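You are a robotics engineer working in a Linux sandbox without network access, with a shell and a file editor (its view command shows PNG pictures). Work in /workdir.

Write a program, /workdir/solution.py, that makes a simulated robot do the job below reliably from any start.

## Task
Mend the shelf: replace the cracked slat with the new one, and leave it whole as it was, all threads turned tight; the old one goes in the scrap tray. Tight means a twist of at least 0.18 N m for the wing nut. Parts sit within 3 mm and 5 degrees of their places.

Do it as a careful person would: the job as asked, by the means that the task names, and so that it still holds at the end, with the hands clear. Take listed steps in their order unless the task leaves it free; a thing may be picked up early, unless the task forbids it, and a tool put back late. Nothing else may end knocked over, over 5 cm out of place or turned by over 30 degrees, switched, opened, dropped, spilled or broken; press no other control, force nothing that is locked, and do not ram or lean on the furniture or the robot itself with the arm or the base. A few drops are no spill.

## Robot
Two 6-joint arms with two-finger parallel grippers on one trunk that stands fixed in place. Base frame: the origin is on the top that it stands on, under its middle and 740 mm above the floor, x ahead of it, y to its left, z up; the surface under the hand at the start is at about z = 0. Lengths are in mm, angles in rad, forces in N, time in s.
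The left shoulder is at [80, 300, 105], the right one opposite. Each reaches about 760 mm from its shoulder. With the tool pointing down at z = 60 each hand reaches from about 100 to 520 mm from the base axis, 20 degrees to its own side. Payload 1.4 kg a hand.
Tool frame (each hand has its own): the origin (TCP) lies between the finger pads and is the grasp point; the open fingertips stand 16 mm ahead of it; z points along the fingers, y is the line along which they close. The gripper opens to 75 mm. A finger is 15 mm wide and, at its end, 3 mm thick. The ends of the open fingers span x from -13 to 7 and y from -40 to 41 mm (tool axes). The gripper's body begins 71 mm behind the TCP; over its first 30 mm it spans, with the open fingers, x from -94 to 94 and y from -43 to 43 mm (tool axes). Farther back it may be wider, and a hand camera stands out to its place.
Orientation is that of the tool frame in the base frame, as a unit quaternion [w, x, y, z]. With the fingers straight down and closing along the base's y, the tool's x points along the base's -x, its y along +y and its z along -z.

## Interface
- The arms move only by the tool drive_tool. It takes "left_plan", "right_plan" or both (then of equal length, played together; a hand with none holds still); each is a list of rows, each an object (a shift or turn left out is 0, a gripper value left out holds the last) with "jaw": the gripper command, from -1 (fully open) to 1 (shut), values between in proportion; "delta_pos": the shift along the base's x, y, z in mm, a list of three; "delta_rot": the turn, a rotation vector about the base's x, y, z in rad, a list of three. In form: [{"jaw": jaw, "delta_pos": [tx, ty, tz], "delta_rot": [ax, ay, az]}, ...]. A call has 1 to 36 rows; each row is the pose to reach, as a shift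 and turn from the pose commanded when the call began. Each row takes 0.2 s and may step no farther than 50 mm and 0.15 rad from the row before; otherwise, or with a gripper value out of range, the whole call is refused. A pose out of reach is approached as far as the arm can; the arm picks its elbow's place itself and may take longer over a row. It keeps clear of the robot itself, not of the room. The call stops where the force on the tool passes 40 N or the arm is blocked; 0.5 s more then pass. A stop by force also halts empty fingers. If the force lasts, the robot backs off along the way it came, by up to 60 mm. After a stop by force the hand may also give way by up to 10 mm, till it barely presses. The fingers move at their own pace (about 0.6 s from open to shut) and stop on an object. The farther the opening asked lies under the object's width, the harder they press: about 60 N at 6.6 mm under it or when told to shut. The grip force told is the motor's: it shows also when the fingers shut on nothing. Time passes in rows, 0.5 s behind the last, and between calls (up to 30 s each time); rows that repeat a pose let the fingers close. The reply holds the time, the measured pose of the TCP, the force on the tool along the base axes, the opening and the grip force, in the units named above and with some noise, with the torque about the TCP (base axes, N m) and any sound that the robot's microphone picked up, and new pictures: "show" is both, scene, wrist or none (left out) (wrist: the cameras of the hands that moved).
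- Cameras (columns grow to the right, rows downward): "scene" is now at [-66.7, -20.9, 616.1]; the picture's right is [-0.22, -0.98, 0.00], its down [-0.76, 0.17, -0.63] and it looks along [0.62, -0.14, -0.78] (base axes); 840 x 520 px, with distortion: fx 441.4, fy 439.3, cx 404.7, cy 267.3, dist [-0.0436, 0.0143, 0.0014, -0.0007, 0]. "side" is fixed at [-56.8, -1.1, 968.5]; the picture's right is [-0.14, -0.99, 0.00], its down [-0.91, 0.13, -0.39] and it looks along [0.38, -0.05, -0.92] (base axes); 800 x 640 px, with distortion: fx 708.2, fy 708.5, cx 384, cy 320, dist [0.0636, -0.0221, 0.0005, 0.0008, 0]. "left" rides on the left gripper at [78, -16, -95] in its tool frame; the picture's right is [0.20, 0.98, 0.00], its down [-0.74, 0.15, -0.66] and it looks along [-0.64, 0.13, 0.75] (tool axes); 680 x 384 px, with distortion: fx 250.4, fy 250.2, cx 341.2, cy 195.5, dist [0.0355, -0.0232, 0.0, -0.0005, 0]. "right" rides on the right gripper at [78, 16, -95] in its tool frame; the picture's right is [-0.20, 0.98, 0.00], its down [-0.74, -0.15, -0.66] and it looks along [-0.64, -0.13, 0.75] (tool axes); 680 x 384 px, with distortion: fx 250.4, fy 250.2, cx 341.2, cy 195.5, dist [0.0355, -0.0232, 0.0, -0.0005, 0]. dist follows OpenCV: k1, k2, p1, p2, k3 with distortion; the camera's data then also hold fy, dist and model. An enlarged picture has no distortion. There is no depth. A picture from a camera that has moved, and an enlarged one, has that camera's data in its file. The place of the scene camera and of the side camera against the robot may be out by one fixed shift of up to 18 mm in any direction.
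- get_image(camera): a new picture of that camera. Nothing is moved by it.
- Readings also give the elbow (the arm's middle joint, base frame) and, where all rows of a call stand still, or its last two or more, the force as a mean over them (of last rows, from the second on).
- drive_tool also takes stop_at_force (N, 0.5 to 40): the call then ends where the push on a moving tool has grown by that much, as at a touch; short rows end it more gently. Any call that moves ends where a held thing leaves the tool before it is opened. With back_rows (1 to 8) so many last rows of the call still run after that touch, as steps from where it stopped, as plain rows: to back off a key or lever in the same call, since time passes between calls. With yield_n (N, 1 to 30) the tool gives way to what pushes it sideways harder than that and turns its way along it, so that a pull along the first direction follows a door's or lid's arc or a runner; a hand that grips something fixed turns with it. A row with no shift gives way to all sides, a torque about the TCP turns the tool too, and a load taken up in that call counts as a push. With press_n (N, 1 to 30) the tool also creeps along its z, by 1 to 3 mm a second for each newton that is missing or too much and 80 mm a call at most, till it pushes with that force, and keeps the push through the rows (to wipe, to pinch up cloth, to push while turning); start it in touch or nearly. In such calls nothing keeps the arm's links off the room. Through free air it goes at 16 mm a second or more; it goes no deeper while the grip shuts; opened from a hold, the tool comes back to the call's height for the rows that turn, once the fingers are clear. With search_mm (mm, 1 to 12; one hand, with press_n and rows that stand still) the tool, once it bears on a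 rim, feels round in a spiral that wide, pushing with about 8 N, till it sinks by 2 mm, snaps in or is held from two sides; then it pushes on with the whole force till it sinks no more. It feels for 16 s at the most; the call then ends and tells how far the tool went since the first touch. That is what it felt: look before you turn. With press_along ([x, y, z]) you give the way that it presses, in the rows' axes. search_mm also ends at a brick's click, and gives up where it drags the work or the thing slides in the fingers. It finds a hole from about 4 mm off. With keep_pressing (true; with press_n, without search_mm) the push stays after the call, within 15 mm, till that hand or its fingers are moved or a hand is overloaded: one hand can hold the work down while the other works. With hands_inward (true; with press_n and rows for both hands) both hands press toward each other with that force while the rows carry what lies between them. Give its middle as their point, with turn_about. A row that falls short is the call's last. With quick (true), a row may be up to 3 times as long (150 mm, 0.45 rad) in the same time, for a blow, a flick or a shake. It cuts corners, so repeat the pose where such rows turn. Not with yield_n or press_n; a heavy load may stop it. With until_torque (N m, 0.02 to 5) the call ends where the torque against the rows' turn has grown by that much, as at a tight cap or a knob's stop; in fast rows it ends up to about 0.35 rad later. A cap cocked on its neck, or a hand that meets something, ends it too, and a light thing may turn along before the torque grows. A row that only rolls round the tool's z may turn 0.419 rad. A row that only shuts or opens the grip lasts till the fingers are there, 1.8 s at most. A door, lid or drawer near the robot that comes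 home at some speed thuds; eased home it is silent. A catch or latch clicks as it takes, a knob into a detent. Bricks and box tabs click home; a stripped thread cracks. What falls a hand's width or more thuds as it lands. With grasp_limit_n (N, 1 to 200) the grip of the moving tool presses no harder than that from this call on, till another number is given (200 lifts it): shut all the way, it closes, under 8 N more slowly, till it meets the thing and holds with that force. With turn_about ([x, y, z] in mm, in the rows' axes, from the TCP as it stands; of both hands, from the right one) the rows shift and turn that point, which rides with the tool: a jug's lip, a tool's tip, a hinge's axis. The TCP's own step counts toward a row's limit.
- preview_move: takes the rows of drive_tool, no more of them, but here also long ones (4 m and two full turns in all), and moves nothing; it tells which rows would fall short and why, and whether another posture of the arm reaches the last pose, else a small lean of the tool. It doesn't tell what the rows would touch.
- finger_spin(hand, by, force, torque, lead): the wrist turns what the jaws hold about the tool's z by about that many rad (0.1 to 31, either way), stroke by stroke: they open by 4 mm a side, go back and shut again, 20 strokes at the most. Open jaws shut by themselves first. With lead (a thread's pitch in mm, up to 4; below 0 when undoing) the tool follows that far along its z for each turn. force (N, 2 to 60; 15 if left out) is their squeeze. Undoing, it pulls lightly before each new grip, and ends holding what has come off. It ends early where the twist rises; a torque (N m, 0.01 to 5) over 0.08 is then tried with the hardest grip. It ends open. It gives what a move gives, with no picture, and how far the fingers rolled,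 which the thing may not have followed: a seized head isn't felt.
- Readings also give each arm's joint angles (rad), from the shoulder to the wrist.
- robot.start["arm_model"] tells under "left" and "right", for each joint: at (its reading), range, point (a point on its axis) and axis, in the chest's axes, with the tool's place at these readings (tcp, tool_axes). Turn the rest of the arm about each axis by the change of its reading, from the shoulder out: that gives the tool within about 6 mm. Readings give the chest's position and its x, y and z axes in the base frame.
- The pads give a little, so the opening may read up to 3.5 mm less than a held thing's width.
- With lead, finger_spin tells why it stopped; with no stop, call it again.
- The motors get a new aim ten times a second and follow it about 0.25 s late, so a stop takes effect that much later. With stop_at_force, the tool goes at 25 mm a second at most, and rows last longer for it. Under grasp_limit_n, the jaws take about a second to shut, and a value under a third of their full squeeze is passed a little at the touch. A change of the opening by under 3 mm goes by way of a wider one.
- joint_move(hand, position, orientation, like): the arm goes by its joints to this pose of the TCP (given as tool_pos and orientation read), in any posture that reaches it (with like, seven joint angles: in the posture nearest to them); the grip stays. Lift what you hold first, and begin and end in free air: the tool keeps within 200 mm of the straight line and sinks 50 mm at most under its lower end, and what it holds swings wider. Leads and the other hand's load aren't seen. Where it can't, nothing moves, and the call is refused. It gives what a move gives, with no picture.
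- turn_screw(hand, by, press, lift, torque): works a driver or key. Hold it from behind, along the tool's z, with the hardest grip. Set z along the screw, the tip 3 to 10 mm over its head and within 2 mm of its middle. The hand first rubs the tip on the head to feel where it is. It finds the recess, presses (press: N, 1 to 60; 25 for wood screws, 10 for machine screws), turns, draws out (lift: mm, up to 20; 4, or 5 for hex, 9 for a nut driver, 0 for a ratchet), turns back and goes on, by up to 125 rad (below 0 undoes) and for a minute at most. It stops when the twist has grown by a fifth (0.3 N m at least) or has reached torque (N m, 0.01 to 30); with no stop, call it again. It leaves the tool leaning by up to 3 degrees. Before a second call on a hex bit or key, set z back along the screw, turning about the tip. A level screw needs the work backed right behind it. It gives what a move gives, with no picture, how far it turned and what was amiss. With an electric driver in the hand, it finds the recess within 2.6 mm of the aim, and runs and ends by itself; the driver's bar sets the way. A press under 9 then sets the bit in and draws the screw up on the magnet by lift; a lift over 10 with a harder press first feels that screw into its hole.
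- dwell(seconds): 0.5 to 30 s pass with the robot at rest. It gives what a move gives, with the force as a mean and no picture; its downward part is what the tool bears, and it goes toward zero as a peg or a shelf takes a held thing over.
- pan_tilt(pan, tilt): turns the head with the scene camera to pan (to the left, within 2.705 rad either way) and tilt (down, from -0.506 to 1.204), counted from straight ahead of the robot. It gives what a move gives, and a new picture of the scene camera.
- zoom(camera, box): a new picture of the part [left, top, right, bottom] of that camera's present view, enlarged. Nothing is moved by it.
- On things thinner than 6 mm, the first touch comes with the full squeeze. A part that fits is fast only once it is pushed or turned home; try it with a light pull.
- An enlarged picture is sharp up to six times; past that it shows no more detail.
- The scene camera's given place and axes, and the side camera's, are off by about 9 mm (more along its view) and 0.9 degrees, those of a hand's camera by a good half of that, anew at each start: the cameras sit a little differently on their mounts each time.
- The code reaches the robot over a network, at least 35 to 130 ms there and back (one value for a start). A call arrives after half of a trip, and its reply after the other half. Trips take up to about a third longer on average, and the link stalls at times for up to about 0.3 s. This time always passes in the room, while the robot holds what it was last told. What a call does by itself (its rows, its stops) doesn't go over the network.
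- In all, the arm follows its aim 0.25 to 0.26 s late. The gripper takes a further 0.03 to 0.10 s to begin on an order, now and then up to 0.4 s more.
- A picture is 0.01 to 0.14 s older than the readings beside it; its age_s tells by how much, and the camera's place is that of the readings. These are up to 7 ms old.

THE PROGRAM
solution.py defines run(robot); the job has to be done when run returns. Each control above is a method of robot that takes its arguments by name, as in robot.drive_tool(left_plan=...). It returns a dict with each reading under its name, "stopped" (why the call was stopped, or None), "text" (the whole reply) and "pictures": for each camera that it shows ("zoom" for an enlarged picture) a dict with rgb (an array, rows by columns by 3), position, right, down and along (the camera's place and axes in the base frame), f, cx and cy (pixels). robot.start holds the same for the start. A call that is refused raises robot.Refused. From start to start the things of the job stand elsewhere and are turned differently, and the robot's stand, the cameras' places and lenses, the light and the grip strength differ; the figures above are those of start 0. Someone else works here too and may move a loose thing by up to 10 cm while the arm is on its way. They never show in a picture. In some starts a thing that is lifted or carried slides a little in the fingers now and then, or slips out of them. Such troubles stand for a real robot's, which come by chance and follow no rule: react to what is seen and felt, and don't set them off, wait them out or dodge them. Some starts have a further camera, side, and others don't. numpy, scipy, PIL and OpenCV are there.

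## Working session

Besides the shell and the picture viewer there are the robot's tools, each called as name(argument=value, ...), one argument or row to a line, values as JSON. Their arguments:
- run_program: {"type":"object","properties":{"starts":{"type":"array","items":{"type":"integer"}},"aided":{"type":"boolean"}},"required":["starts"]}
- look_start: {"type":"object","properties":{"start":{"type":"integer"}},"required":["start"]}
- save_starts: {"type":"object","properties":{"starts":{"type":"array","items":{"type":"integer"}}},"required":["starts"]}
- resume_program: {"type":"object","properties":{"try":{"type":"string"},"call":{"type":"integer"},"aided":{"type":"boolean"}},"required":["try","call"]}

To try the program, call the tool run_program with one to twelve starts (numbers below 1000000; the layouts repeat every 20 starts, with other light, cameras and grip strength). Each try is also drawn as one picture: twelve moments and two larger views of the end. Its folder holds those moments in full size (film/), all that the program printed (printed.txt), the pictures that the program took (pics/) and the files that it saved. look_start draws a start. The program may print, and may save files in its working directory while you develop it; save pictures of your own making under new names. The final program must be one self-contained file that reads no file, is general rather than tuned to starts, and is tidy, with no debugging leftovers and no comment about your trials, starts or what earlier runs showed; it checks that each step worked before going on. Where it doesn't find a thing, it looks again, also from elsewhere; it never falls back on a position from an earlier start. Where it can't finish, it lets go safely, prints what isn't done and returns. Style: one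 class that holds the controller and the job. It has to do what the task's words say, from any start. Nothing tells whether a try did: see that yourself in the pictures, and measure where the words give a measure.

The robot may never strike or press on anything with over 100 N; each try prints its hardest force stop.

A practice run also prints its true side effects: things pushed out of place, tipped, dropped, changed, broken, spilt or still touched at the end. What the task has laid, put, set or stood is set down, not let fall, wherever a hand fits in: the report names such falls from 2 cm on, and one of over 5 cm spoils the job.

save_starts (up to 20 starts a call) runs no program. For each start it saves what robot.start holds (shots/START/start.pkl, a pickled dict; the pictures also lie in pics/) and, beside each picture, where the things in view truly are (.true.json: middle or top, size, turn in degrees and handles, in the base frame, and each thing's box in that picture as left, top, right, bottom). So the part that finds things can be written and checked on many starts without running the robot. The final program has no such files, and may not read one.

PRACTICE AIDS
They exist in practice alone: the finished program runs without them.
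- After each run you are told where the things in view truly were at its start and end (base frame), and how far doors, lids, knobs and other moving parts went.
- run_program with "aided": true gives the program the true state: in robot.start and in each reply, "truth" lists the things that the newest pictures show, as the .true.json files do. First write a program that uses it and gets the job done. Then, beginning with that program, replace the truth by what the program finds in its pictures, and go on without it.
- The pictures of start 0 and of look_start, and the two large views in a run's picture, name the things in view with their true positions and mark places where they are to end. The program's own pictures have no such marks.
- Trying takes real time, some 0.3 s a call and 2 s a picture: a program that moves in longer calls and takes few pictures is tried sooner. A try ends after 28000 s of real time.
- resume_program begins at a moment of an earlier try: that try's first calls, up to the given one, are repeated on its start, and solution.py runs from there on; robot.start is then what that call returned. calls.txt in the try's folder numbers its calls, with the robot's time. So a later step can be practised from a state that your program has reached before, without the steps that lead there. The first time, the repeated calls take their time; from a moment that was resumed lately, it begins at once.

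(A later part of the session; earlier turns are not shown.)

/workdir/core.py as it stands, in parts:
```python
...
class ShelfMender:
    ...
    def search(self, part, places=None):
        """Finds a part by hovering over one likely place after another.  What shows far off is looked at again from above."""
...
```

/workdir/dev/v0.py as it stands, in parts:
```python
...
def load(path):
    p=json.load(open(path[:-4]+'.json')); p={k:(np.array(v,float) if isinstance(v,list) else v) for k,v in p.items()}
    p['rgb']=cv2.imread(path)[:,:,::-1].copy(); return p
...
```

```bash
cd /workdir && sed -n 374,470p runs/016_start58/log.txt | cut -c1-190
```

```text
398 942s      fit v122 batten True 0.83/77 [92.3 1.5 85.8 y-0.1 t0.5] true [92.  3. 86.] y0 t0
398 942s    < hoist None [92.3 1.5 85.8 y-0.1 t0.5] true [92.  3. 86.] y0 t0 gap 27.0 F [-10.8   5.4  -5.1] Tz 0.03
399 945s    !! DROP carry batten [-123.8 2.0 83.3 y-0.4 t0.3] true [-123.    2.   79.] y0 t1
401 947s    !! SETBACK in carry the batten slipped out of the fingers (gap 0.0)
401 947s   > empty_hand
403 951s   > search batten
405 959s     look v123 l x1.0 True 0.81/475 [ 1.  -0.2 -0.3  0.1  0.1  0.2]
405 959s     on_table 0.85 [-147.8 -6.0 0.0 y5.7 t0.0]
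405 959s     choose v123 batten False 0.17/30 0.13/46 guess [-147.8 -6.0 0.0 y5.7 t0.0] [-166.8 0.2 86.4 y-0.3 t0.1] true [-152.   -2.    0.] y3 t90
405 959s     choose v123 batten False 0.27/51 0.26/49 0.17/27 guess [-123.8 2.0 6.0 y-0.4 t31.3] [-166.8 0.2 86.4 y-0.3 t0.1] true [-152.   -2.    0.] y3 t90
407 969s     look v124 l x1.0 True 0.70/479 [-0.8  0.9  0.1 -0.   0.  -0.1]
407 969s     on_table 0.75 [-151.8 -14.0 0.0 y-0.3 t0.0]
407 969s     choose v124 batten False 0.24/27 0.40/40 guess [-151.8 -14.0 0.0 y-0.3 t0.0] [-166.8 0.2 86.4 y-0.3 t0.1] true [-152.   -2.    0.] y3 t90
407 969s     choose v124 batten False 0.46/37 0.45/77 0.25/27 guess [-123.8 2.0 6.0 y-0.4 t31.3] [-166.8 0.2 86.4 y-0.3 t0.1] true [-152.   -2.    0.] y3 t90
409 975s     look v125 l x1.0 True 0.74/555 [-0.1 -0.4  0.2 -0.  -0.1  0.1]
409 975s     on_table 0.73 [-151.8 14.0 0.0 y5.7 t0.0]
409 975s     choose v125 batten False 0.23/18 0.50/40 guess [-151.8 14.0 0.0 y5.7 t0.0] [-166.8 0.2 86.4 y-0.3 t0.1] true [-152.   -2.    0.] y3 t90
409 975s     choose v125 batten False 0.57/40 0.53/30 0.19/29 guess [-123.8 2.0 6.0 y-0.4 t31.3] [-166.8 0.2 86.4 y-0.3 t0.1] true [-152.   -2.    0.] y3 t90
411 983s     look v126 l x1.0 True 0.83/319 [ 0.9 -0.   0.   0.1 -0.1  0. ]
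411 983s     on_table 0.91 [-150.8 0.2 0.0 y5.7 t0.0]
411 983s     choose v126 batten False 0.28/34 0.45/43 guess [-150.8 0.2 0.0 y5.7 t0.0] [-166.8 0.2 86.4 y-0.3 t0.1] true [-152.   -2.    0.] y3 t90
411 983s     choose v126 batten False 0.38/32 0.36/34 0.29/26 guess [-166.8 0.2 -0.0 y-0.3 t0.0] [-166.8 0.2 86.4 y-0.3 t0.1] true [-152.   -2.    0.] y3 t90
413 992s     look v127 l x1.0 True 0.78/491 [-1.3  0.6 -0.2  0.   0.2  0. ]
413 992s     on_table 0.67 [-150.8 -15.8 0.0 y-0.3 t0.0]
413 992s     choose v127 batten False 0.21/17 0.56/65 guess [-150.8 -15.8 0.0 y-0.3 t0.0] [-166.8 0.2 86.4 y-0.3 t0.1] true [-152.   -2.    0.] y3 t90
413 992s     choose v127 batten False 0.55/63 0.55/63 0.55/60 guess [-166.8 0.2 -0.0 y-0.3 t0.0] [-166.8 0.2 86.4 y-0.3 t0.1] true [-152.   -2.    0.] y3 t90
415 999s     look v128 l x1.0 True 0.75/477 [ 0.2 -0.9 -0.  -0.  -0.1 -0.1]
415 999s     on_table 0.85 [-146.8 -19.8 0.0 y5.7 t0.0]
415 999s     choose v128 batten False 0.29/29 0.44/41 guess [-146.8 -19.8 0.0 y5.7 t0.0] [-166.8 0.2 86.4 y-0.3 t0.1] true [-152.   -2.    0.] y3 t90
415 999s     choose v128 batten False 0.47/42 0.29/29 0.09/46 guess [-166.8 0.2 -0.0 y-0.3 t0.0] [-166.8 0.2 86.4 y-0.3 t0.1] true [-152.   -2.    0.] y3 t90
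417 1007s     on_table 0.27 [38.0 444.0 0.0 y-90.3 t0.0]
418 1007s     on_table 0.44 [290.0 -312.0 0.0 y71.7 t0.0]
420 1020s     look v129 r x1.0 True 0.59/347 [-0.8  0.3  0.8  0.1  0.1 -0.1]
420 1020s     on_table 0.60 [386.0 -248.0 0.0 y-72.3 t0.0]
420 1020s     choose v129 batten False 0.08/5 0.05/3 guess [386.0 -248.0 0.0 y-72.3 t0.0] [-166.8 0.2 86.4 y-0.3 t0.1] true [-152.   -2.    0.] y3 t90
420 1020s     choose v129 batten False 0.13/7 0.08/5 0.07/13 guess [290.0 -312.0 -0.0 y71.7 t0.0] [-166.8 0.2 86.4 y-0.3 t0.1] true [-152.   -2.    0.] y3 t90
423 1031s     look v130 r x1.0 False 0.00/0 0.00/0 [ 0.3 -0.2 -0.2 -0.1 -0.1  0. ]
423 1031s     on_table 0.66 [202.0 -240.0 0.0 y65.7 t0.0]
423 1031s     choose v130 batten False 0.23/30 0.23/27 guess [202.0 -240.0 0.0 y65.7 t0.0] [-166.8 0.2 86.4 y-0.3 t0.1] true [-152.   -2.    0.] y3 t90
423 1031s     choose v130 batten False 0.34/20 0.21/17 0.18/25 guess [290.0 -312.0 -0.0 y71.7 t0.0] [-166.8 0.2 86.4 y-0.3 t0.1] true [-152.   -2.    0.] y3 t90
425 1038s     look v131 r x1.0 True 0.54/171 [ 0.7 -0.4  0.1 -0.  -0.  -0.1]
425 1038s     on_table 0.68 [322.0 -232.0 0.0 y-78.3 t0.0]
425 1038s     choose v131 batten False 0.31/23 0.32/24 guess [322.0 -232.0 0.0 y-78.3 t0.0] [-166.8 0.2 86.4 y-0.3 t0.1] true [-152.   -2.    0.] y3 t90
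425 1038s     choose v131 batten False 0.10/10 0.09/3 0.08/11 guess [290.0 -312.0 -0.0 y71.7 t0.0] [-166.8 0.2 86.4 y-0.3 t0.1] true [-152.   -2.    0.] y3 t90
426 1038s     on_table 0.63 [-154.0 4.0 0.0 y5.7 t0.0]
427 1038s     on_table 0.67 [-150.0 -12.0 0.0 y5.7 t0.0]
430 1055s     look v132 l x1.0 True 0.68/247 [ 0.9  0.3  0.4 -0.3 -0.1  0.1]
430 1055s     on_table 0.88 [-152.0 -2.0 0.0 y-0.3 t0.0]
430 1055s     choose v132 batten True 0.67/60 0.67/61 0.67/61 guess [-152.0 -2.0 0.0 y-0.3 t0.0] [-143.5 -1.6 0.1 y3.4 t0.0] true [-152.   -2.    0.] y3 t90
432 1063s     look v133 l x1.0 True 0.83/409 [-0.5 -0.2 -0.4  0.2  0.1 -0.1]
432 1063s     on_table 0.89 [-151.5 2.4 0.0 y5.7 t0.0]
432 1063s     choose v133 batten False 0.21/27 0.45/44 guess [-151.5 2.4 0.0 y5.7 t0.0] [-166.8 0.2 86.4 y-0.3 t0.1] true [-152.   -2.    0.] y3 t90
432 1063s     choose v133 batten False 0.53/85 0.51/84 0.39/38 guess [-143.5 -1.6 6.0 y3.4 t31.3] [-166.8 0.2 86.4 y-0.3 t0.1] true [-152.   -2.    0.] y3 t90
434 1072s     look v134 l x1.0 True 0.81/575 [-0.7  0.7  0.3 -0.  -0.   0.1]
434 1072s     on_table 0.71 [-151.5 -9.6 0.0 y-0.3 t0.0]
434 1072s     choose v134 batten False 0.21/25 0.55/66 guess [-151.5 -9.6 0.0 y-0.3 t0.0] [-166.8 0.2 86.4 y-0.3 t0.1] true [-152.   -2.    0.] y3 t90
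434 1072s     choose v134 batten False 0.49/52 0.45/34 0.45/34 guess [-143.5 -1.6 6.0 y3.4 t31.3] [-166.8 0.2 86.4 y-0.3 t0.1] true [-152.   -2.    0.] y3 t90
436 1079s     look v135 l x1.0 True 0.75/494 [ 0.4 -0.4 -0.2  0.   0.   0. ]
436 1079s     on_table 0.82 [-151.5 6.4 0.0 y5.7 t0.0]
436 1079s     choose v135 batten False 0.24/22 0.43/41 guess [-151.5 6.4 0.0 y5.7 t0.0] [-166.8 0.2 86.4 y-0.3 t0.1] true [-152.   -2.    0.] y3 t90
436 1079s     choose v135 batten False 0.55/50 0.46/34 0.23/23 guess [-143.5 -1.6 6.0 y3.4 t31.3] [-166.8 0.2 86.4 y-0.3 t0.1] true [-152.   -2.    0.] y3 t90
439 1093s     look v136 r x1.0 True 0.66/265 [-0.4 -0.3  0.6  0.2 -0.2  0. ]
439 1093s     on_table 0.88 [-152.0 -2.0 0.0 y5.7 t0.0]
439 1093s     choose v136 batten True 0.67/65 0.67/67 0.67/65 guess [-152.0 -2.0 0.0 y5.7 t0.0] [-144.2 -0.8 0.0 y3.6 t0.0] true [-152.   -2.    0.] y3 t90
441 1101s     look v137 r x1.0 True 0.77/361 [ 0.3 -0.5  0.2 -0.1 -0.1 -0.1]
441 1101s     on_table 0.90 [-148.2 -4.8 0.0 y5.7 t0.0]
441 1101s     choose v137 batten False 0.28/29 0.45/44 guess [-148.2 -4.8 0.0 y5.7 t0.0] [-166.8 0.2 86.4 y-0.3 t0.1] true [-152.   -2.    0.] y3 t90
441 1101s     choose v137 batten False 0.50/80 0.49/79 0.35/31 guess [-144.2 -0.8 6.0 y3.6 t31.3] [-166.8 0.2 86.4 y-0.3 t0.1] true [-152.   -2.    0.] y3 t90
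443 1108s     look v138 r x1.0 True 0.70/517 [ 0.4 -0.2 -0.3  0.1  0.1 -0.1]
443 1108s     on_table 0.82 [-148.2 -8.8 0.0 y5.7 t0.0]
443 1108s     choose v138 batten False 0.49/42 0.20/36 guess [-148.2 -8.8 0.0 y5.7 t0.0] [-166.8 0.2 86.4 y-0.3 t0.1] true [-152.   -2.    0.] y3 t90
443 1108s     choose v138 batten True 0.60/84 0.50/40 0.48/40 guess [-144.2 -0.8 6.0 y3.6 t31.3] [-150.4 -1.2 5.8 y3.4 t22.5] true [-152.   -2.    0.] y3 t90
443 1108s   > pick batten
445 1116s     look v139 r x1.0 True 0.62/472 [ 0.6 -0.   0.1 -0.2  0.1  0. ]
445 1116s     fit v139 batten False 0.27/40 0.44/27 [-150.4 -1.2 5.8 y3.4 t22.5] true [-152.   -2.    0.] y3 t90
445 1116s   !! SETBACK in pick the batten is not where it was (gap 43.1)
445 1116s   > empty_hand
447 1121s   > search batten
449 1128s     look v140 r x1.0 True 0.80/458 [-0.5 -0.1  0.2  0.1 -0.3  0. ]
449 1128s     on_table 0.96 [-150.4 -1.2 0.0 y3.4 t0.0]
449 1128s     choose v140 batten False 0.28/32 0.45/43 guess [-150.4 -1.2 0.0 y3.4 t0.0] [-150.4 -1.2 5.8 y3.4 t22.5] true [-152.   -2.    0.] y3 t90
449 1128s     choose v140 batten False 0.38/34 0.38/34 0.36/33 guess [-150.4 -1.2 -0.0 y3.4 t0.0] [-150.4 -1.2 5.8 y3.4 t22.5] true [-152.   -2.    0.] y3 t90
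451 1136s     look v141 r x1.0 True 0.75/617 [-0.8  0.3 -0.1  0.1  0.1  0.1]
451 1136s     on_table 0.88 [-150.4 -1.2 0.0 y3.4 t0.0]
451 1136s     choose v141 batten False 0.46/48 0.21/38 guess [-150.4 -1.2 0.0 y3.4 t0.0] [-150.4 -1.2 5.8 y3.4 t22.5] true [-152.   -2.    0.] y3 t90
451 1136s     choose v141 batten False 0.55/48 0.55/48 0.44/44 guess [-150.4 -1.2 -0.0 y3.4 t0.0] [-150.4 -1.2 5.8 y3.4 t22.5] true [-152.   -2.    0.] y3 t90
453 1143s     look v142 r x1.0 True 0.63/512 [ 0.3 -0.5  0.1 -0.1 -0.  -0.1]
453 1143s     on_table 0.67 [-150.4 10.8 0.0 y3.4 t0.0]
453 1143s     choose v142 batten True 0.49/38 0.58/72 guess [-150.4 10.8 0.0 y3.4 t0.0] [-160.4 13.9 0.0 y3.3 t0.0] true [-152.   -2.    0.] y3 t90
453 1143s   > pick batten
456 1161s     look v143 l x1.0 True 0.55/455 [ 0.2 -0.4 -0.1  0.  -0.  -0.1]
456 1161s     fit v143 batten False 0.34/59 0.34/55 0.33/51 [-160.4 13.9 0.0 y3.3 t0.0] true [-152.   -2.    0.] y3 t90
456 1161s   !! SETBACK in pick the batten is not where it was (gap 43.0)
456 1161s   > empty_hand
458 1167s   > search batten
460 1171s     look v144 l x1.0 True 0.80/537 [-0.6  0.4  0.2  0.  -0.  -0. ]
460 1171s     on_table 0.89 [-152.4 13.9 0.0 y3.3 t0.0]
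```

```bash
cd /workdir && grep -n -i 'slat' runs/016_start29/log.txt | head -20 | cut -c1-200; grep -n '!!' runs/016_start29/log.txt | cut -c1-170 | head -12; ls runs/016_start29 | head -30; python3 - <<'E'
import pickle,glob,numpy as np
for f in sorted(glob.glob('runs/016_start29/v*.pkl'))[:60:3]:
    d=pickle.load(open(f,'rb'))
    print(f[-8:],[(t['name'],np.round(np.array(t['centre'])-d['F0']).tolist(),t.get('yaw')) for t in d['truth'] or [] if 'new' in t['name'] or 'tray' in t['name']])
E
```

```text
19:22 75s   > search slat
24:27 93s     choose v10 slat True 0.72/79 0.82/86 guess [-78.0 -268.0 0.0 y-42.0 t0.0] [-76.7 -267.4 -0.3 y-45.1 t0.0] true [ -76. -266.    0.] y135 t0
572:597 1607s  > scrap_old_slat
573:597 1607s   > pick cracked slat
575:600 1623s     fit v246 cracked slat True 0.86/61 [0.0 -33.0 20.0 y0.0 t0.0] true 
579:603 1629s     fit v247 cracked slat True 0.35/29 0.59/44 [3.6 -33.0 19.9 y-0.4 t0.4] true 
586:608 1639s    !! DROP hoist cracked slat [2.6 -31.0 72.9 y-0.4 t0.5] true 
587:610 1642s    !! SETBACK in hoist the cracked slat slipped out of the fingers (gap 0.2)
589:612 1647s   > search cracked slat
592:615 1662s     choose v249 cracked slat False 0.58/49 0.25/25 0.25/25 guess [-5.4 -23.0 0.0 y-0.5 t0.0] [2.8 -30.8 73.1 y-0.5 t0.5] true 
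593:615 1662s     choose v249 cracked slat True 0.71/47 0.70/46 0.56/55 guess [2.6 -31.0 20.0 y-0.4 t0.0] [1.3 -32.6 19.6 y-0.1 t1.1] true 
597:618 1680s   > pick cracked slat
599:620 1689s     fit v251 cracked slat True 0.71/56 0.73/60 [0.4 -32.9 19.7 y0.1 t1.1] true 
603:625 1701s     fit v252 cracked slat True 0.59/56 0.69/58 [0.0 -32.8 19.7 y-0.2 t1.1] true 
610:630 1712s    !! DROP hoist cracked slat [-1.1 -30.3 47.0 y0.0 t0.8] true 
611:632 1714s    !! SETBACK in hoist the cracked slat slipped out of the fingers (gap 0.1)
613:634 1719s   > search cracked slat
616:637 1733s     choose v254 cracked slat False 0.03/2 0.17/6 0.21/7 guess [2.9 -22.3 0.0 y17.9 t0.0] [-0.3 -31.8 62.2 y-0.1 t1.2] true 
617:637 1733s     choose v254 cracked slat True 0.70/84 0.66/83 0.64/82 guess [-1.1 -30.3 20.0 y0.0 t0.0] [-1.1 -27.9 28.8 y0.1 t16.7] true 
621:640 1751s  !! SETBACK in scrap_old_slat the cracked slat is out of reach (gap 75.0)
255:285 746s   !! SETBACK in place the wing nut does not lie as it was laid (gap 29.7)
299:334 876s   !! SETBACK in place the wing nut does not lie as it was laid (gap 54.8)
455:499 1375s    !! DROP hoist batten [-94.5 0.7 53.8 y0.1 t0.2] true [-94.   1.  54.] y0 t0
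456:501 1377s    !! SETBACK in hoist the batten slipped out of the fingers (gap 0.0)
475:517 1418s    !! DROP carry batten [-93.8 -1.2 76.6 y-0.2 t0.5] true [-94.   0.  74.] y0 t1
476:519 1421s    !! SETBACK in carry the batten slipped out of the fingers (gap 0.1)
519:554 1505s    !! DROP hoist batten [93.0 -0.7 44.4 y-0.3 t1.0] true [94. -1. 42.] y0 t1
520:556 1507s    !! SETBACK in hoist the batten slipped out of the fingers (gap 0.0)
539:571 1545s    !! DROP carry batten [-77.9 -17.3 82.2 y-0.1 t0.4] true [-76. -19.  80.] y0 t1
540:573 1547s    !! SETBACK in carry the batten slipped out of the fingers (gap 0.0)
586:608 1639s    !! DROP hoist cracked slat [2.6 -31.0 72.9 y-0.4 t0.5] true 
587:610 1642s    !! SETBACK in hoist the cracked slat slipped out of the fingers (gap 0.2)
calls.txt
cp01_call0.pkl
cp02_call27.pkl
cp03_call99.pkl
cp04_call114.pkl
cp05_call272.pkl
cp06_call436.pkl
cp07_call463.pkl
cp08_call489.pkl
cp09_call543.pkl
cp10_call597.pkl
film
film.png
log.txt
pics
printed.txt
solution.py
v001.pkl
v002.pkl
v003.pkl
v004.pkl
v005.pkl
v006.pkl
v007.pkl
v008.pkl
v009.pkl
v010.pkl
v011.pkl
v012.pkl
v013.pkl
v001.pkl [('scrap tray', [5.0, 380.0, 18.0], -90.0)]
v004.pkl [('scrap tray', [5.0, 380.0, 18.0], -90.0)]
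v007.pkl [('scrap tray', [5.0, 380.0, 18.0], -90.0)]
v010.pkl [('scrap tray', [5.0, 380.0, 18.0], -90.0)]
v013.pkl [('scrap tray', [5.0, 380.0, 18.0], -90.0)]
v016.pkl [('scrap tray', [5.0, 380.0, 18.0], -90.0)]
v019.pkl [('scrap tray', [5.0, 380.0, 18.0], -90.0)]
v022.pkl [('scrap tray', [5.0, 380.0, 18.0], -90.0)]
v025.pkl [('scrap tray', [5.0, 380.0, 18.0], -90.0)]
v028.pkl [('scrap tray', [5.0, 380.0, 18.0], -90.0)]
v031.pkl [('scrap tray', [5.0, 380.0, 18.0], -90.0)]
v034.pkl [('scrap tray', [5.0, 380.0, 18.0], -90.0)]
v037.pkl [('scrap tray', [5.0, 380.0, 18.0], -90.0)]
v040.pkl [('scrap tray', [5.0, 380.0, 18.0], -90.0)]
v043.pkl [('scrap tray', [5.0, 380.0, 18.0], -90.0)]
v046.pkl [('scrap tray', [5.0, 380.0, 18.0], -90.0)]
v049.pkl [('scrap tray', [5.0, 380.0, 18.0], -90.0)]
v052.pkl [('scrap tray', [5.0, 380.0, 18.0], -90.0)]
v055.pkl [('scrap tray', [5.0, 380.0, 18.0], -90.0)]
v058.pkl [('scrap tray', [5.0, 380.0, 18.0], -90.0)]
```

```bash
cd /workdir && python3 - <<'E'
import pickle,glob,numpy as np
last=None
for f in sorted(glob.glob('runs/016_start29/v*.pkl')):
    d=pickle.load(open(f,'rb'))
    r=[(t['name'],np.round(np.array(t['centre'])-d['F0']).tolist(),round(t.get('yaw'))) for t in d['truth'] or [] if 'slat' in t['name'] and abs(t['centre'][1]-d['F0'][1])>150]
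    if r and r!=last: print(f[-8:],r); last=r
E
sed -n 228,262p runs/016_start29/log.txt | cut -c1-190
```

```text
v001.pkl [('slat', [-76.0, -266.0, 6.0], 45)]
v030.pkl [('slat', [-85.0, -339.0, 6.0], 45)]
v106.pkl [('slat', [-83.0, -337.0, 6.0], 44)]
260 696s   < grasp None [94.0 0.1 60.8 y-158.2 t0.1] true [94.  0. 61.] y202 t0 gap 40.1 F [3.1 2.3 0.3] Tz 0.05
261 699s   < twist None 67 [94.0 -0.9 60.8 y-90.5 t0.4] true [94.  0. 61.] y270 t0 gap 40.1 F [-10.2  -4.4  -4.3] Tz -0.12
262 701s    < ease None [ 0.6  0.4 -8.  -0.9  0.7  0.9][94.1 -1.0 61.8 y-89.6 t1.5] true [95.  0. 61.] y-89 t0 gap 40.1 F [-2.6 -0.2 -6.5] Tz 0.00
263 704s    < ease None [-0.   0.4  0.2 -0.1  0.5  0.3][93.6 -0.6 61.0 y-90.2 t0.7] true [95.  0. 61.] y270 t0 gap 40.1 F [3.3 2.  0.7] Tz 0.03
263 704s   < lifts False [93.6 -0.6 61.0 y-90.2 t0.7] true [95.  0. 61.] y270 t0 gap 40.1 F [3.3 2.  0.7] Tz 0.03
266 712s    look v71 r x2.2 True 0.78/319 [ 0.   0.5 -0.1 -0.  -0.   0. ]
266 712s    nut v71 True 0.90/98 [93.9 -0.3 61.1 y-90.6 t0.0] true [95.  0. 61.] y270 t0
268 715s    look v72 r x2.2 True 0.73/279 [-0.  -0.3 -0.  -0.   0.   0. ]
268 715s    nut v72 True 0.90/111 [94.0 -0.1 61.0 y-90.5 t0.0] true [95.  0. 61.] y270 t0
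269 717s   < grasp None [94.0 -0.1 61.0 y-90.5 t0.0] true [95.  0. 61.] y270 t0 gap 14.8 F [-0.9  0.1  0.9] Tz -0.02
270 721s   < twist None 112 [93.8 0.1 65.7 y22.0 t0.3] true [94.  1. 65.] y22 t0 gap 14.8 F [-1.3 -0.8 -1.1] Tz -0.06
271 724s    < ease None [ 0.1  0.8  0.6  0.   0.2 -0.1][93.8 0.9 75.3 y21.9 t0.2] true [95.  1. 75.] y22 t0 gap 14.8 F [-0.1 -0.6  0.1] Tz -0.01
272 724s     look v73 r x1.0 True 0.59/398 [ 0.5  0.9 -0.1 -0.1 -0.2 -0.2]
272 724s   < lifts True [94.5 1.8 75.2 y21.8 t0.3] true [95.  1. 75.] y22 t0 gap 14.8 F [-0.1 -0.6  0.1] Tz -0.01
272 724s == checkpoint 5
272 724s  > set_aside wing nut
272 724s   > place right
274 725s      look v74 r x2.0 True 0.47/309 0.47/311 [-0.   0.4  0.4 -0.1 -0.  -0. ]
275 725s      fit v75 wing nut True 0.98/129 [95.3 2.4 72.8 y22.0 t0.6] true [96.  1. 73.] y22 t0
275 725s    < hoist None [95.3 2.4 72.8 y22.0 t0.6] true [96.  1. 73.] y22 t0 gap 14.8 F [-0.9  0.5  0.2] Tz -0.01
277 733s      look v76 r x1.0 True 0.68/107 [-1.1 -1.4 -0.3 -0.1  0.3  0.2]
278 733s      fit v77 wing nut True 0.95/126 [-141.1 -325.7 70.4 y0.6 t0.4] true [-140. -325.   70.] y1 t1
278 733s    < carry None [-141.1 -325.7 70.4 y0.6 t0.4] true [-140. -325.   70.] y1 t1 gap 14.8 F [ 0.5 -0.5  0. ] Tz -0.01
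279 737s    < reach None [ 1.   0.9  2.3 -0.1 -0.2 -0.1]
280 740s    < ease None [ 1.2  0.3  8.3  0.5 -0.6 -0.2][-138.6 -324.6 11.6 y-0.2 t0.7] true [-137. -324.   12.] y0 t0 gap 14.8 F [-1.5  0.4  8.6] Tz 0.00
284 746s     look v78 r x1.0 True 0.59/130 [ 0.2  0.   0.2 -0.  -0.  -0. ]
285 746s     fit v79 wing nut False 0.09/16 0.18/19 [-138.8 -324.5 11.9 y-0.2 t0.7] true [-158. -327.   -6.] y32 t124
285 746s   !! SETBACK in place the wing nut does not lie as it was laid (gap 29.7)
285 746s   > empty_hand
287 751s   > search wing nut
289 756s     look v80 r x1.0 True 0.58/286 [-0.2  0.   0.1  0.1 -0.   0. ]
290 756s     choose v81 wing nut False 0.42/54 0.35/46 0.35/51 guess [-138.7 -324.6 -0.0 y-0.2 t0.0] [-138.8 -324.5 11.9 y-0.2 t0.7] true [-158. -327.   -6.] y32 t124
291 756s     choose v82 wing nut False 0.41/53 0.39/63 0.39/49 guess [-147.5 -315.6 0.0 y-0.2 t0.0] [-138.8 -324.5 11.9 y-0.2 t0.7] true [-158. -327.   -6.] y32 t124
292 756s     choose v83 wing nut False 0.30/33 0.29/27 0.26/29 guess [-103.5 -354.8 0.0 y-0.2 t0.0] [-138.8 -324.5 11.9 y-0.2 t0.7] true [-158. -327.   -6.] y32 t124
293 756s     choose v84 wing nut False 0.32/49 0.31/43 0.29/40 guess [-170.4 -284.9 0.0 y-0.2 t0.0] [-138.8 -324.5 11.9 y-0.2 t0.7] true [-158. -327.   -6.] y32 t124
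```

```bash
cd /workdir && cat > dev/e60.py <<'E'
import pickle,glob,numpy as np,re,sys
for run in sorted(glob.glob('runs/01[2-6]_*')):
    log=open(run+'/log.txt').read()
    first=None; out=[]
    m=re.search(r'> pick slat.*?look v(\d+)',log,re.S); lim=int(m.group(1)) if m else 9999
    for f in sorted(glob.glob(run+'/v*.pkl')):
        n=int(f[-7:-4])
        if n>lim+1: break
        d=pickle.load(open(f,'rb'))
        for name in ('slat','scrap tray'):
          r=[np.array(t['centre'])-d['F0'] for t in d['truth'] or [] if t['name']==name and np.abs(np.array(t['centre'])-d['F0'])[:2].max()>130]
          if r:
            if first is None: first={}
            if name in first and np.linalg.norm(r[0]-first[name][0])>8: out.append((name,first[name][1],n,np.round(first[name][0][:2]).tolist(),np.round(r[0][:2]).tolist()))
            first[name]=(r[0],n)
    if out: print(run,lim,out,flush=True)
E
time python3 dev/e60.py
```

```text
runs/016_start29 9999 [('slat', 29, 30, [-76.0, -266.0], [-85.0, -339.0])]
real	0m2.773s
user	0m0.752s
sys	0m1.059s
```

```bash
cd /workdir && ls runs | wc -l; for r in runs/0*; do n=$(ls $r/v*.pkl 2>/dev/null | wc -l); m=$(grep -h 'not where' $r/printed.txt 2>/dev/null | sort | uniq -c | tr -s ' ' | tr '\n' ';'); [ -n "$m" ] && echo $r $n $m; done | cut -c1-200; df -h . | tail -1
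```

```text
104
runs/008_start19 235 1 Looking again: the slat is not where it was.;
runs/008_start8 171 1 Looking again: the slat is not where it was.;
runs/008_start9 149 1 Looking again: the batten is not where it was laid.;
runs/011_start1 216 1 Looking again: the cracked slat is not where it was.;
runs/011_start14 259 1 Looking again: the slat is not where it was.;
runs/011_start3 156 1 Looking again: the collar is not where it was.;
runs/011_start4 353 6 Looking again: the collar is not where it was.;
runs/011_start6 225 1 Looking again: the collar is not where it was.;
runs/011_start8 215 1 Looking again: the collar is not where it was.;
runs/011_start9 496 7 Looking again: the collar is not where it was.; 3 Looking again: the wing nut is not where it was.;
runs/012_start36 157 7 Looking again: the slat is not where it was.;
runs/012_start39 257 1 Starting again: the wing nut is not where it was.;
runs/013_start54 225 1 Looking again: the slat is not where it was.;
runs/014_start41 312 1 Looking again: the collar is not where it was.; 4 Looking again: the cracked slat is not where it was.;
runs/014_start49 278 1 Looking again: the collar is not where it was.;
runs/014_start56 263 1 Looking again: the collar is not where it was.;
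runs/016_start45 148 6 Looking again: the batten is not where it was.;
runs/016_start58 212 5 Looking again: the batten is not where it was.;
/dev/vda        252G   27G   55G  34% /
```

```bash
cd /workdir && sed -i "s#runs/01\[2-6\]_\*#runs/0[01][0-9]_*#; s#log=open(run+'/log.txt').read()#log=open(run+'/log.txt').read() if glob.glob(run+'/log.txt') else ''#; s#d\['truth'\] or#d.get('F0') is not None and d.get('truth') or#" dev/e60.py && time python3 dev/e60.py; grep -h -i -E 'someone|moved' runs/*/printed.txt runs/*/calls.txt | sort | uniq -c | head; ls runs/016_start29 | grep -v -E '^(v|cp)[0-9]'
```

```text
calls.txt
film
film.png
log.txt
pics
printed.txt
solution.pyTraceback (most recent call last):
  File "/workdir/dev/e60.py", line 7, in <module>
    n=int(f[-7:-4])
ValueError: invalid literal for int() with base 10: 'ook'

real	0m0.074s
user	0m0.110s
sys	0m0.012s
```

```bash
cd /workdir && sed -i "s#n=int(f\[-7:-4\])#n=int(f.split('/v')[-1][:3])#" dev/e60.py && time python3 dev/e60.py; for r in 014_start41 014_start49 014_start56 012_start39 013_start54; do echo == $r; grep -B6 -A6 -m1 'not where' runs/$r/log.txt | cut -c1-170; done
```

```text
runs/006_start11 9999 [('slat', 84, 85, [11.0, -290.0], [-237.0, 117.0])]
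runs/006_start3 9999 [('slat', 55, 56, [6.0, -354.0], [-264.0, 81.0])]
runs/008_start19 110 [('slat', 109, 110, [87.0, -303.0], [105.0, -375.0])]
runs/008_start9 9999 [('scrap tray', 112, 113, [6.0, 380.0], [19.0, 375.0])]
runs/011_start9 9999 [('slat', 165, 166, [-76.0, -266.0], [2.0, -234.0]), ('slat', 167, 168, [2.0, -234.0], [2.0, -239.0]), ('slat', 295, 296, [3.0, -240.0], [4.0, -248.0])]
runs/016_start29 9999 [('slat', 29, 30, [-76.0, -266.0], [-85.0, -339.0])]
== 014_start41
298 788s     look v85 r x2.0 True 0.68/714 [ 0.3  0.2  0.8  0.   0.2 -0.3]
299 788s     fit v86 collar True 0.88/87 [-94.5 0.6 46.1 y0.0 t0.0] true [-93.  -1.  46.] y0 t0
300 791s    < reach None [ 0.6  1.3 -0.1  0.2 -0.1 -0.2]
301 795s    < ease None [ 0.8  1.2  1.7  0.4 -0.3  0.1] gap 38.6 F [-0.6 -1.4  0.9] Tz -0.01
302 795s     look v87 r x2.0 True 0.58/495 [ 0.3  1.  -0.3 -0.1  0.   0.2]
303 795s     fit v88 collar False 0.44/54 0.48/56 [-94.5 0.6 46.1 y0.0 t0.0] true [-93.  -1.  46.] y0 t0
303 795s   !! SETBACK in pick the collar is not where it was
303 795s   > empty_hand
305 800s   > search collar
307 806s     look v89 r x1.0 True 0.73/596 [ 1.1 -0.4 -0.2 -0.  -0.3 -0. ]
308 806s     choose v90 collar True 0.95/92 0.32/26 0.31/22 guess [-94.5 0.6 46.0 y0.0 t0.0] [-93.7 -0.1 46.3 y-0.6 t1.9] true [-93.  -1.  46.] y0 t0
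308 806s   > pick collar
310 814s     look v91 r x2.0 True 0.67/553 [ 0.8 -0.9 -0.3  0.1  0.2 -0.1]
== 014_start49
567 1410s     look v176 l x1.0 True 0.58/307 [-0.3  0.2 -0.1 -0.2 -0.1 -0. ]
568 1410s     fit v177 collar True 0.96/87 [-137.4 224.4 0.0 y0.1 t0.7] true [-137.  223.    0.] y0 t0
569 1413s    < reach None [ 1.6 -0.3  1.2 -0.4 -0.4  0.2]
570 1416s    < ease None [ 2.3 -0.3  1.1 -0.2 -0.4 -0.2] gap 37.7 F [-0.6  1.   0.3] Tz -0.03
571 1416s     look v178 l x1.0 True 0.54/218 [-0.2 -0.7 -0.2  0.1 -0.  -0.1]
572 1416s     fit v179 collar False 0.00/0 0.00/0 [-137.4 224.4 0.0 y0.1 t0.7] true [-81. 211.   0.] y0 t0
572 1416s   !! SETBACK in pick the collar is not where it was
572 1416s   > empty_hand
574 1421s   > search collar
576 1425s     look v180 l x1.0 True 0.57/387 [ 0.2 -0.1  0.2 -0.1  0.1  0.1]
577 1425s     choose v181 collar False 0.00/0 0.00/0 0.00/0 guess [-137.6 223.4 -0.0 y0.1 t0.0] [-137.4 224.4 0.0 y0.1 t0.7] true [-81. 211.   0.] y0 t0
578 1425s     choose v182 collar True 0.99/48 0.59/26 0.58/25 guess [-81.6 209.9 -0.0 y0.1 t0.0] [-81.0 211.8 0.2 y-0.4 t0.8] true [-81. 211.   0.] y0 t0
580 1431s     look v183 l x1.0 True 0.51/395 [ 0.3  0.6  0.3 -0.1 -0.   0.1]
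== 014_start56
503 1274s     look v149 l x1.0 True 0.71/381 [ 0.5  1.  -0.3 -0.1  0.1  0.2]
504 1274s     fit v150 collar True 0.92/89 [-60.8 248.9 0.5 y-0.1 t0.5] true [-61. 248.   0.] y0 t0
506 1280s    < reach None [ 0.5 -0.1 -0.2  0.1 -0.3 -0.2]
507 1284s    < ease None [ 0.5  0.3  1.7 -0.1 -0.2 -0.2] gap 38.0 F [0.4 0.8 0.3] Tz -0.01
508 1284s     look v151 l x1.0 True 0.58/238 [ 0.1  0.1 -0.3  0.1 -0.1  0. ]
509 1284s     fit v152 collar False 0.00/0 0.00/0 [-60.8 248.9 0.5 y-0.1 t0.5] true [ -6. 234.   0.] y0 t0
509 1284s   !! SETBACK in pick the collar is not where it was
509 1284s   > empty_hand
511 1289s   > search collar
513 1295s     look v153 l x1.0 True 0.50/364 0.42/327 [-0.6 -0.7  0.4 -0.1  0.2 -0.3]
514 1295s     choose v154 collar False 0.00/0 0.00/0 0.00/0 guess [-62.6 248.5 -0.0 y-0.1 t0.0] [-60.8 248.9 0.5 y-0.1 t0.5] true [ -6. 234.   0.] y0 t0
515 1295s     choose v155 collar True 1.00/51 0.54/26 0.53/23 guess [-9.3 234.1 -0.0 y-0.1 t0.0] [-5.7 234.9 0.1 y1.6 t1.3] true [ -6. 234.   0.] y0 t0
517 1302s     look v156 l x1.0 True 0.49/354 0.50/362 [-0.1  0.9  0.6 -0.2  0.   0.1]
== 012_start39
745 1777s  > fasten wing nut
745 1777s   > set_aside wing nut
745 1777s   > start_nut wing nut
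745 1777s    > pick wing nut
747 1785s      look v223 r x1.0 False 0.60/34 [-0.8  0.3 -0.6  0.  -0.  -0.1]
748 1785s      fit v224 wing nut False 0.23/38 0.70/116 [-113.0 -250.5 2.4 y0.4 t0.6] true [-117. -249.    0.] y0 t0
748 1785s    !! SETBACK in pick the wing nut is not where it was
748 1785s   > empty_hand
750 1790s   > search wing nut
752 1795s     look v225 r x1.0 True 0.38/301 0.40/306 [1.1 0.6 0.7 0.1 0.  0.1]
753 1795s     choose v226 wing nut True 0.87/86 0.83/86 0.46/43 guess [-113.2 -250.9 -0.0 y0.1 t0.0] [-116.9 -250.0 -0.8 y0.2 t0.7] true [-117. -249.    0.] y0 t0
753 1795s   > unscrew wing nut
753 1795s   > set_aside wing nut
== 013_start54
683 1647s     look v222 r x1.0 False 0.59/53 [ 0.4 -0.1 -0.1  0.  -0.1  0.1]
683 1647s     on_table 0.97 [60.4 -270.6 0.0 y-0.1 t0.0]
683 1647s     choose v222 slat True 1.00/88 guess [60.4 -270.6 0.0 y-0.1 t0.0] [60.0 -274.2 -0.1 y-0.1 t0.0] true [  60. -274.    0.] y180 t0
683 1647s   > pick slat
685 1656s     look v223 r x1.0 True 0.47/144 0.43/131 [-0.4  0.3  0.1 -0.   0.   0.1]
685 1656s     fit v223 slat False 0.00/0 0.00/0 0.00/0 [60.0 -274.2 -0.1 y-0.1 t0.0] true [  19. -348.    0.] y175 t0
685 1656s   !! SETBACK in pick the slat is not where it was
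685 1656s   > empty_hand
687 1662s   > search slat
689 1670s     look v224 r x1.0 True 0.77/73 [ 0.4 -0.  -0.   0.1 -0.  -0.1]
689 1670s     on_table 0.94 [20.0 -346.2 0.0 y-6.1 t0.0]
689 1670s     choose v224 slat True 0.97/80 guess [20.0 -346.2 0.0 y-6.1 t0.0] [18.5 -348.3 -0.0 y-5.6 t0.0] true [  19. -348.    0.] y175 t0
691 1674s     look v225 r x1.0 False 0.00/0 0.00/0 [ 0.  -0.2 -0.  -0.  -0.   0.1]
real	0m13.730s
user	0m1.163s
sys	0m0.986s
```

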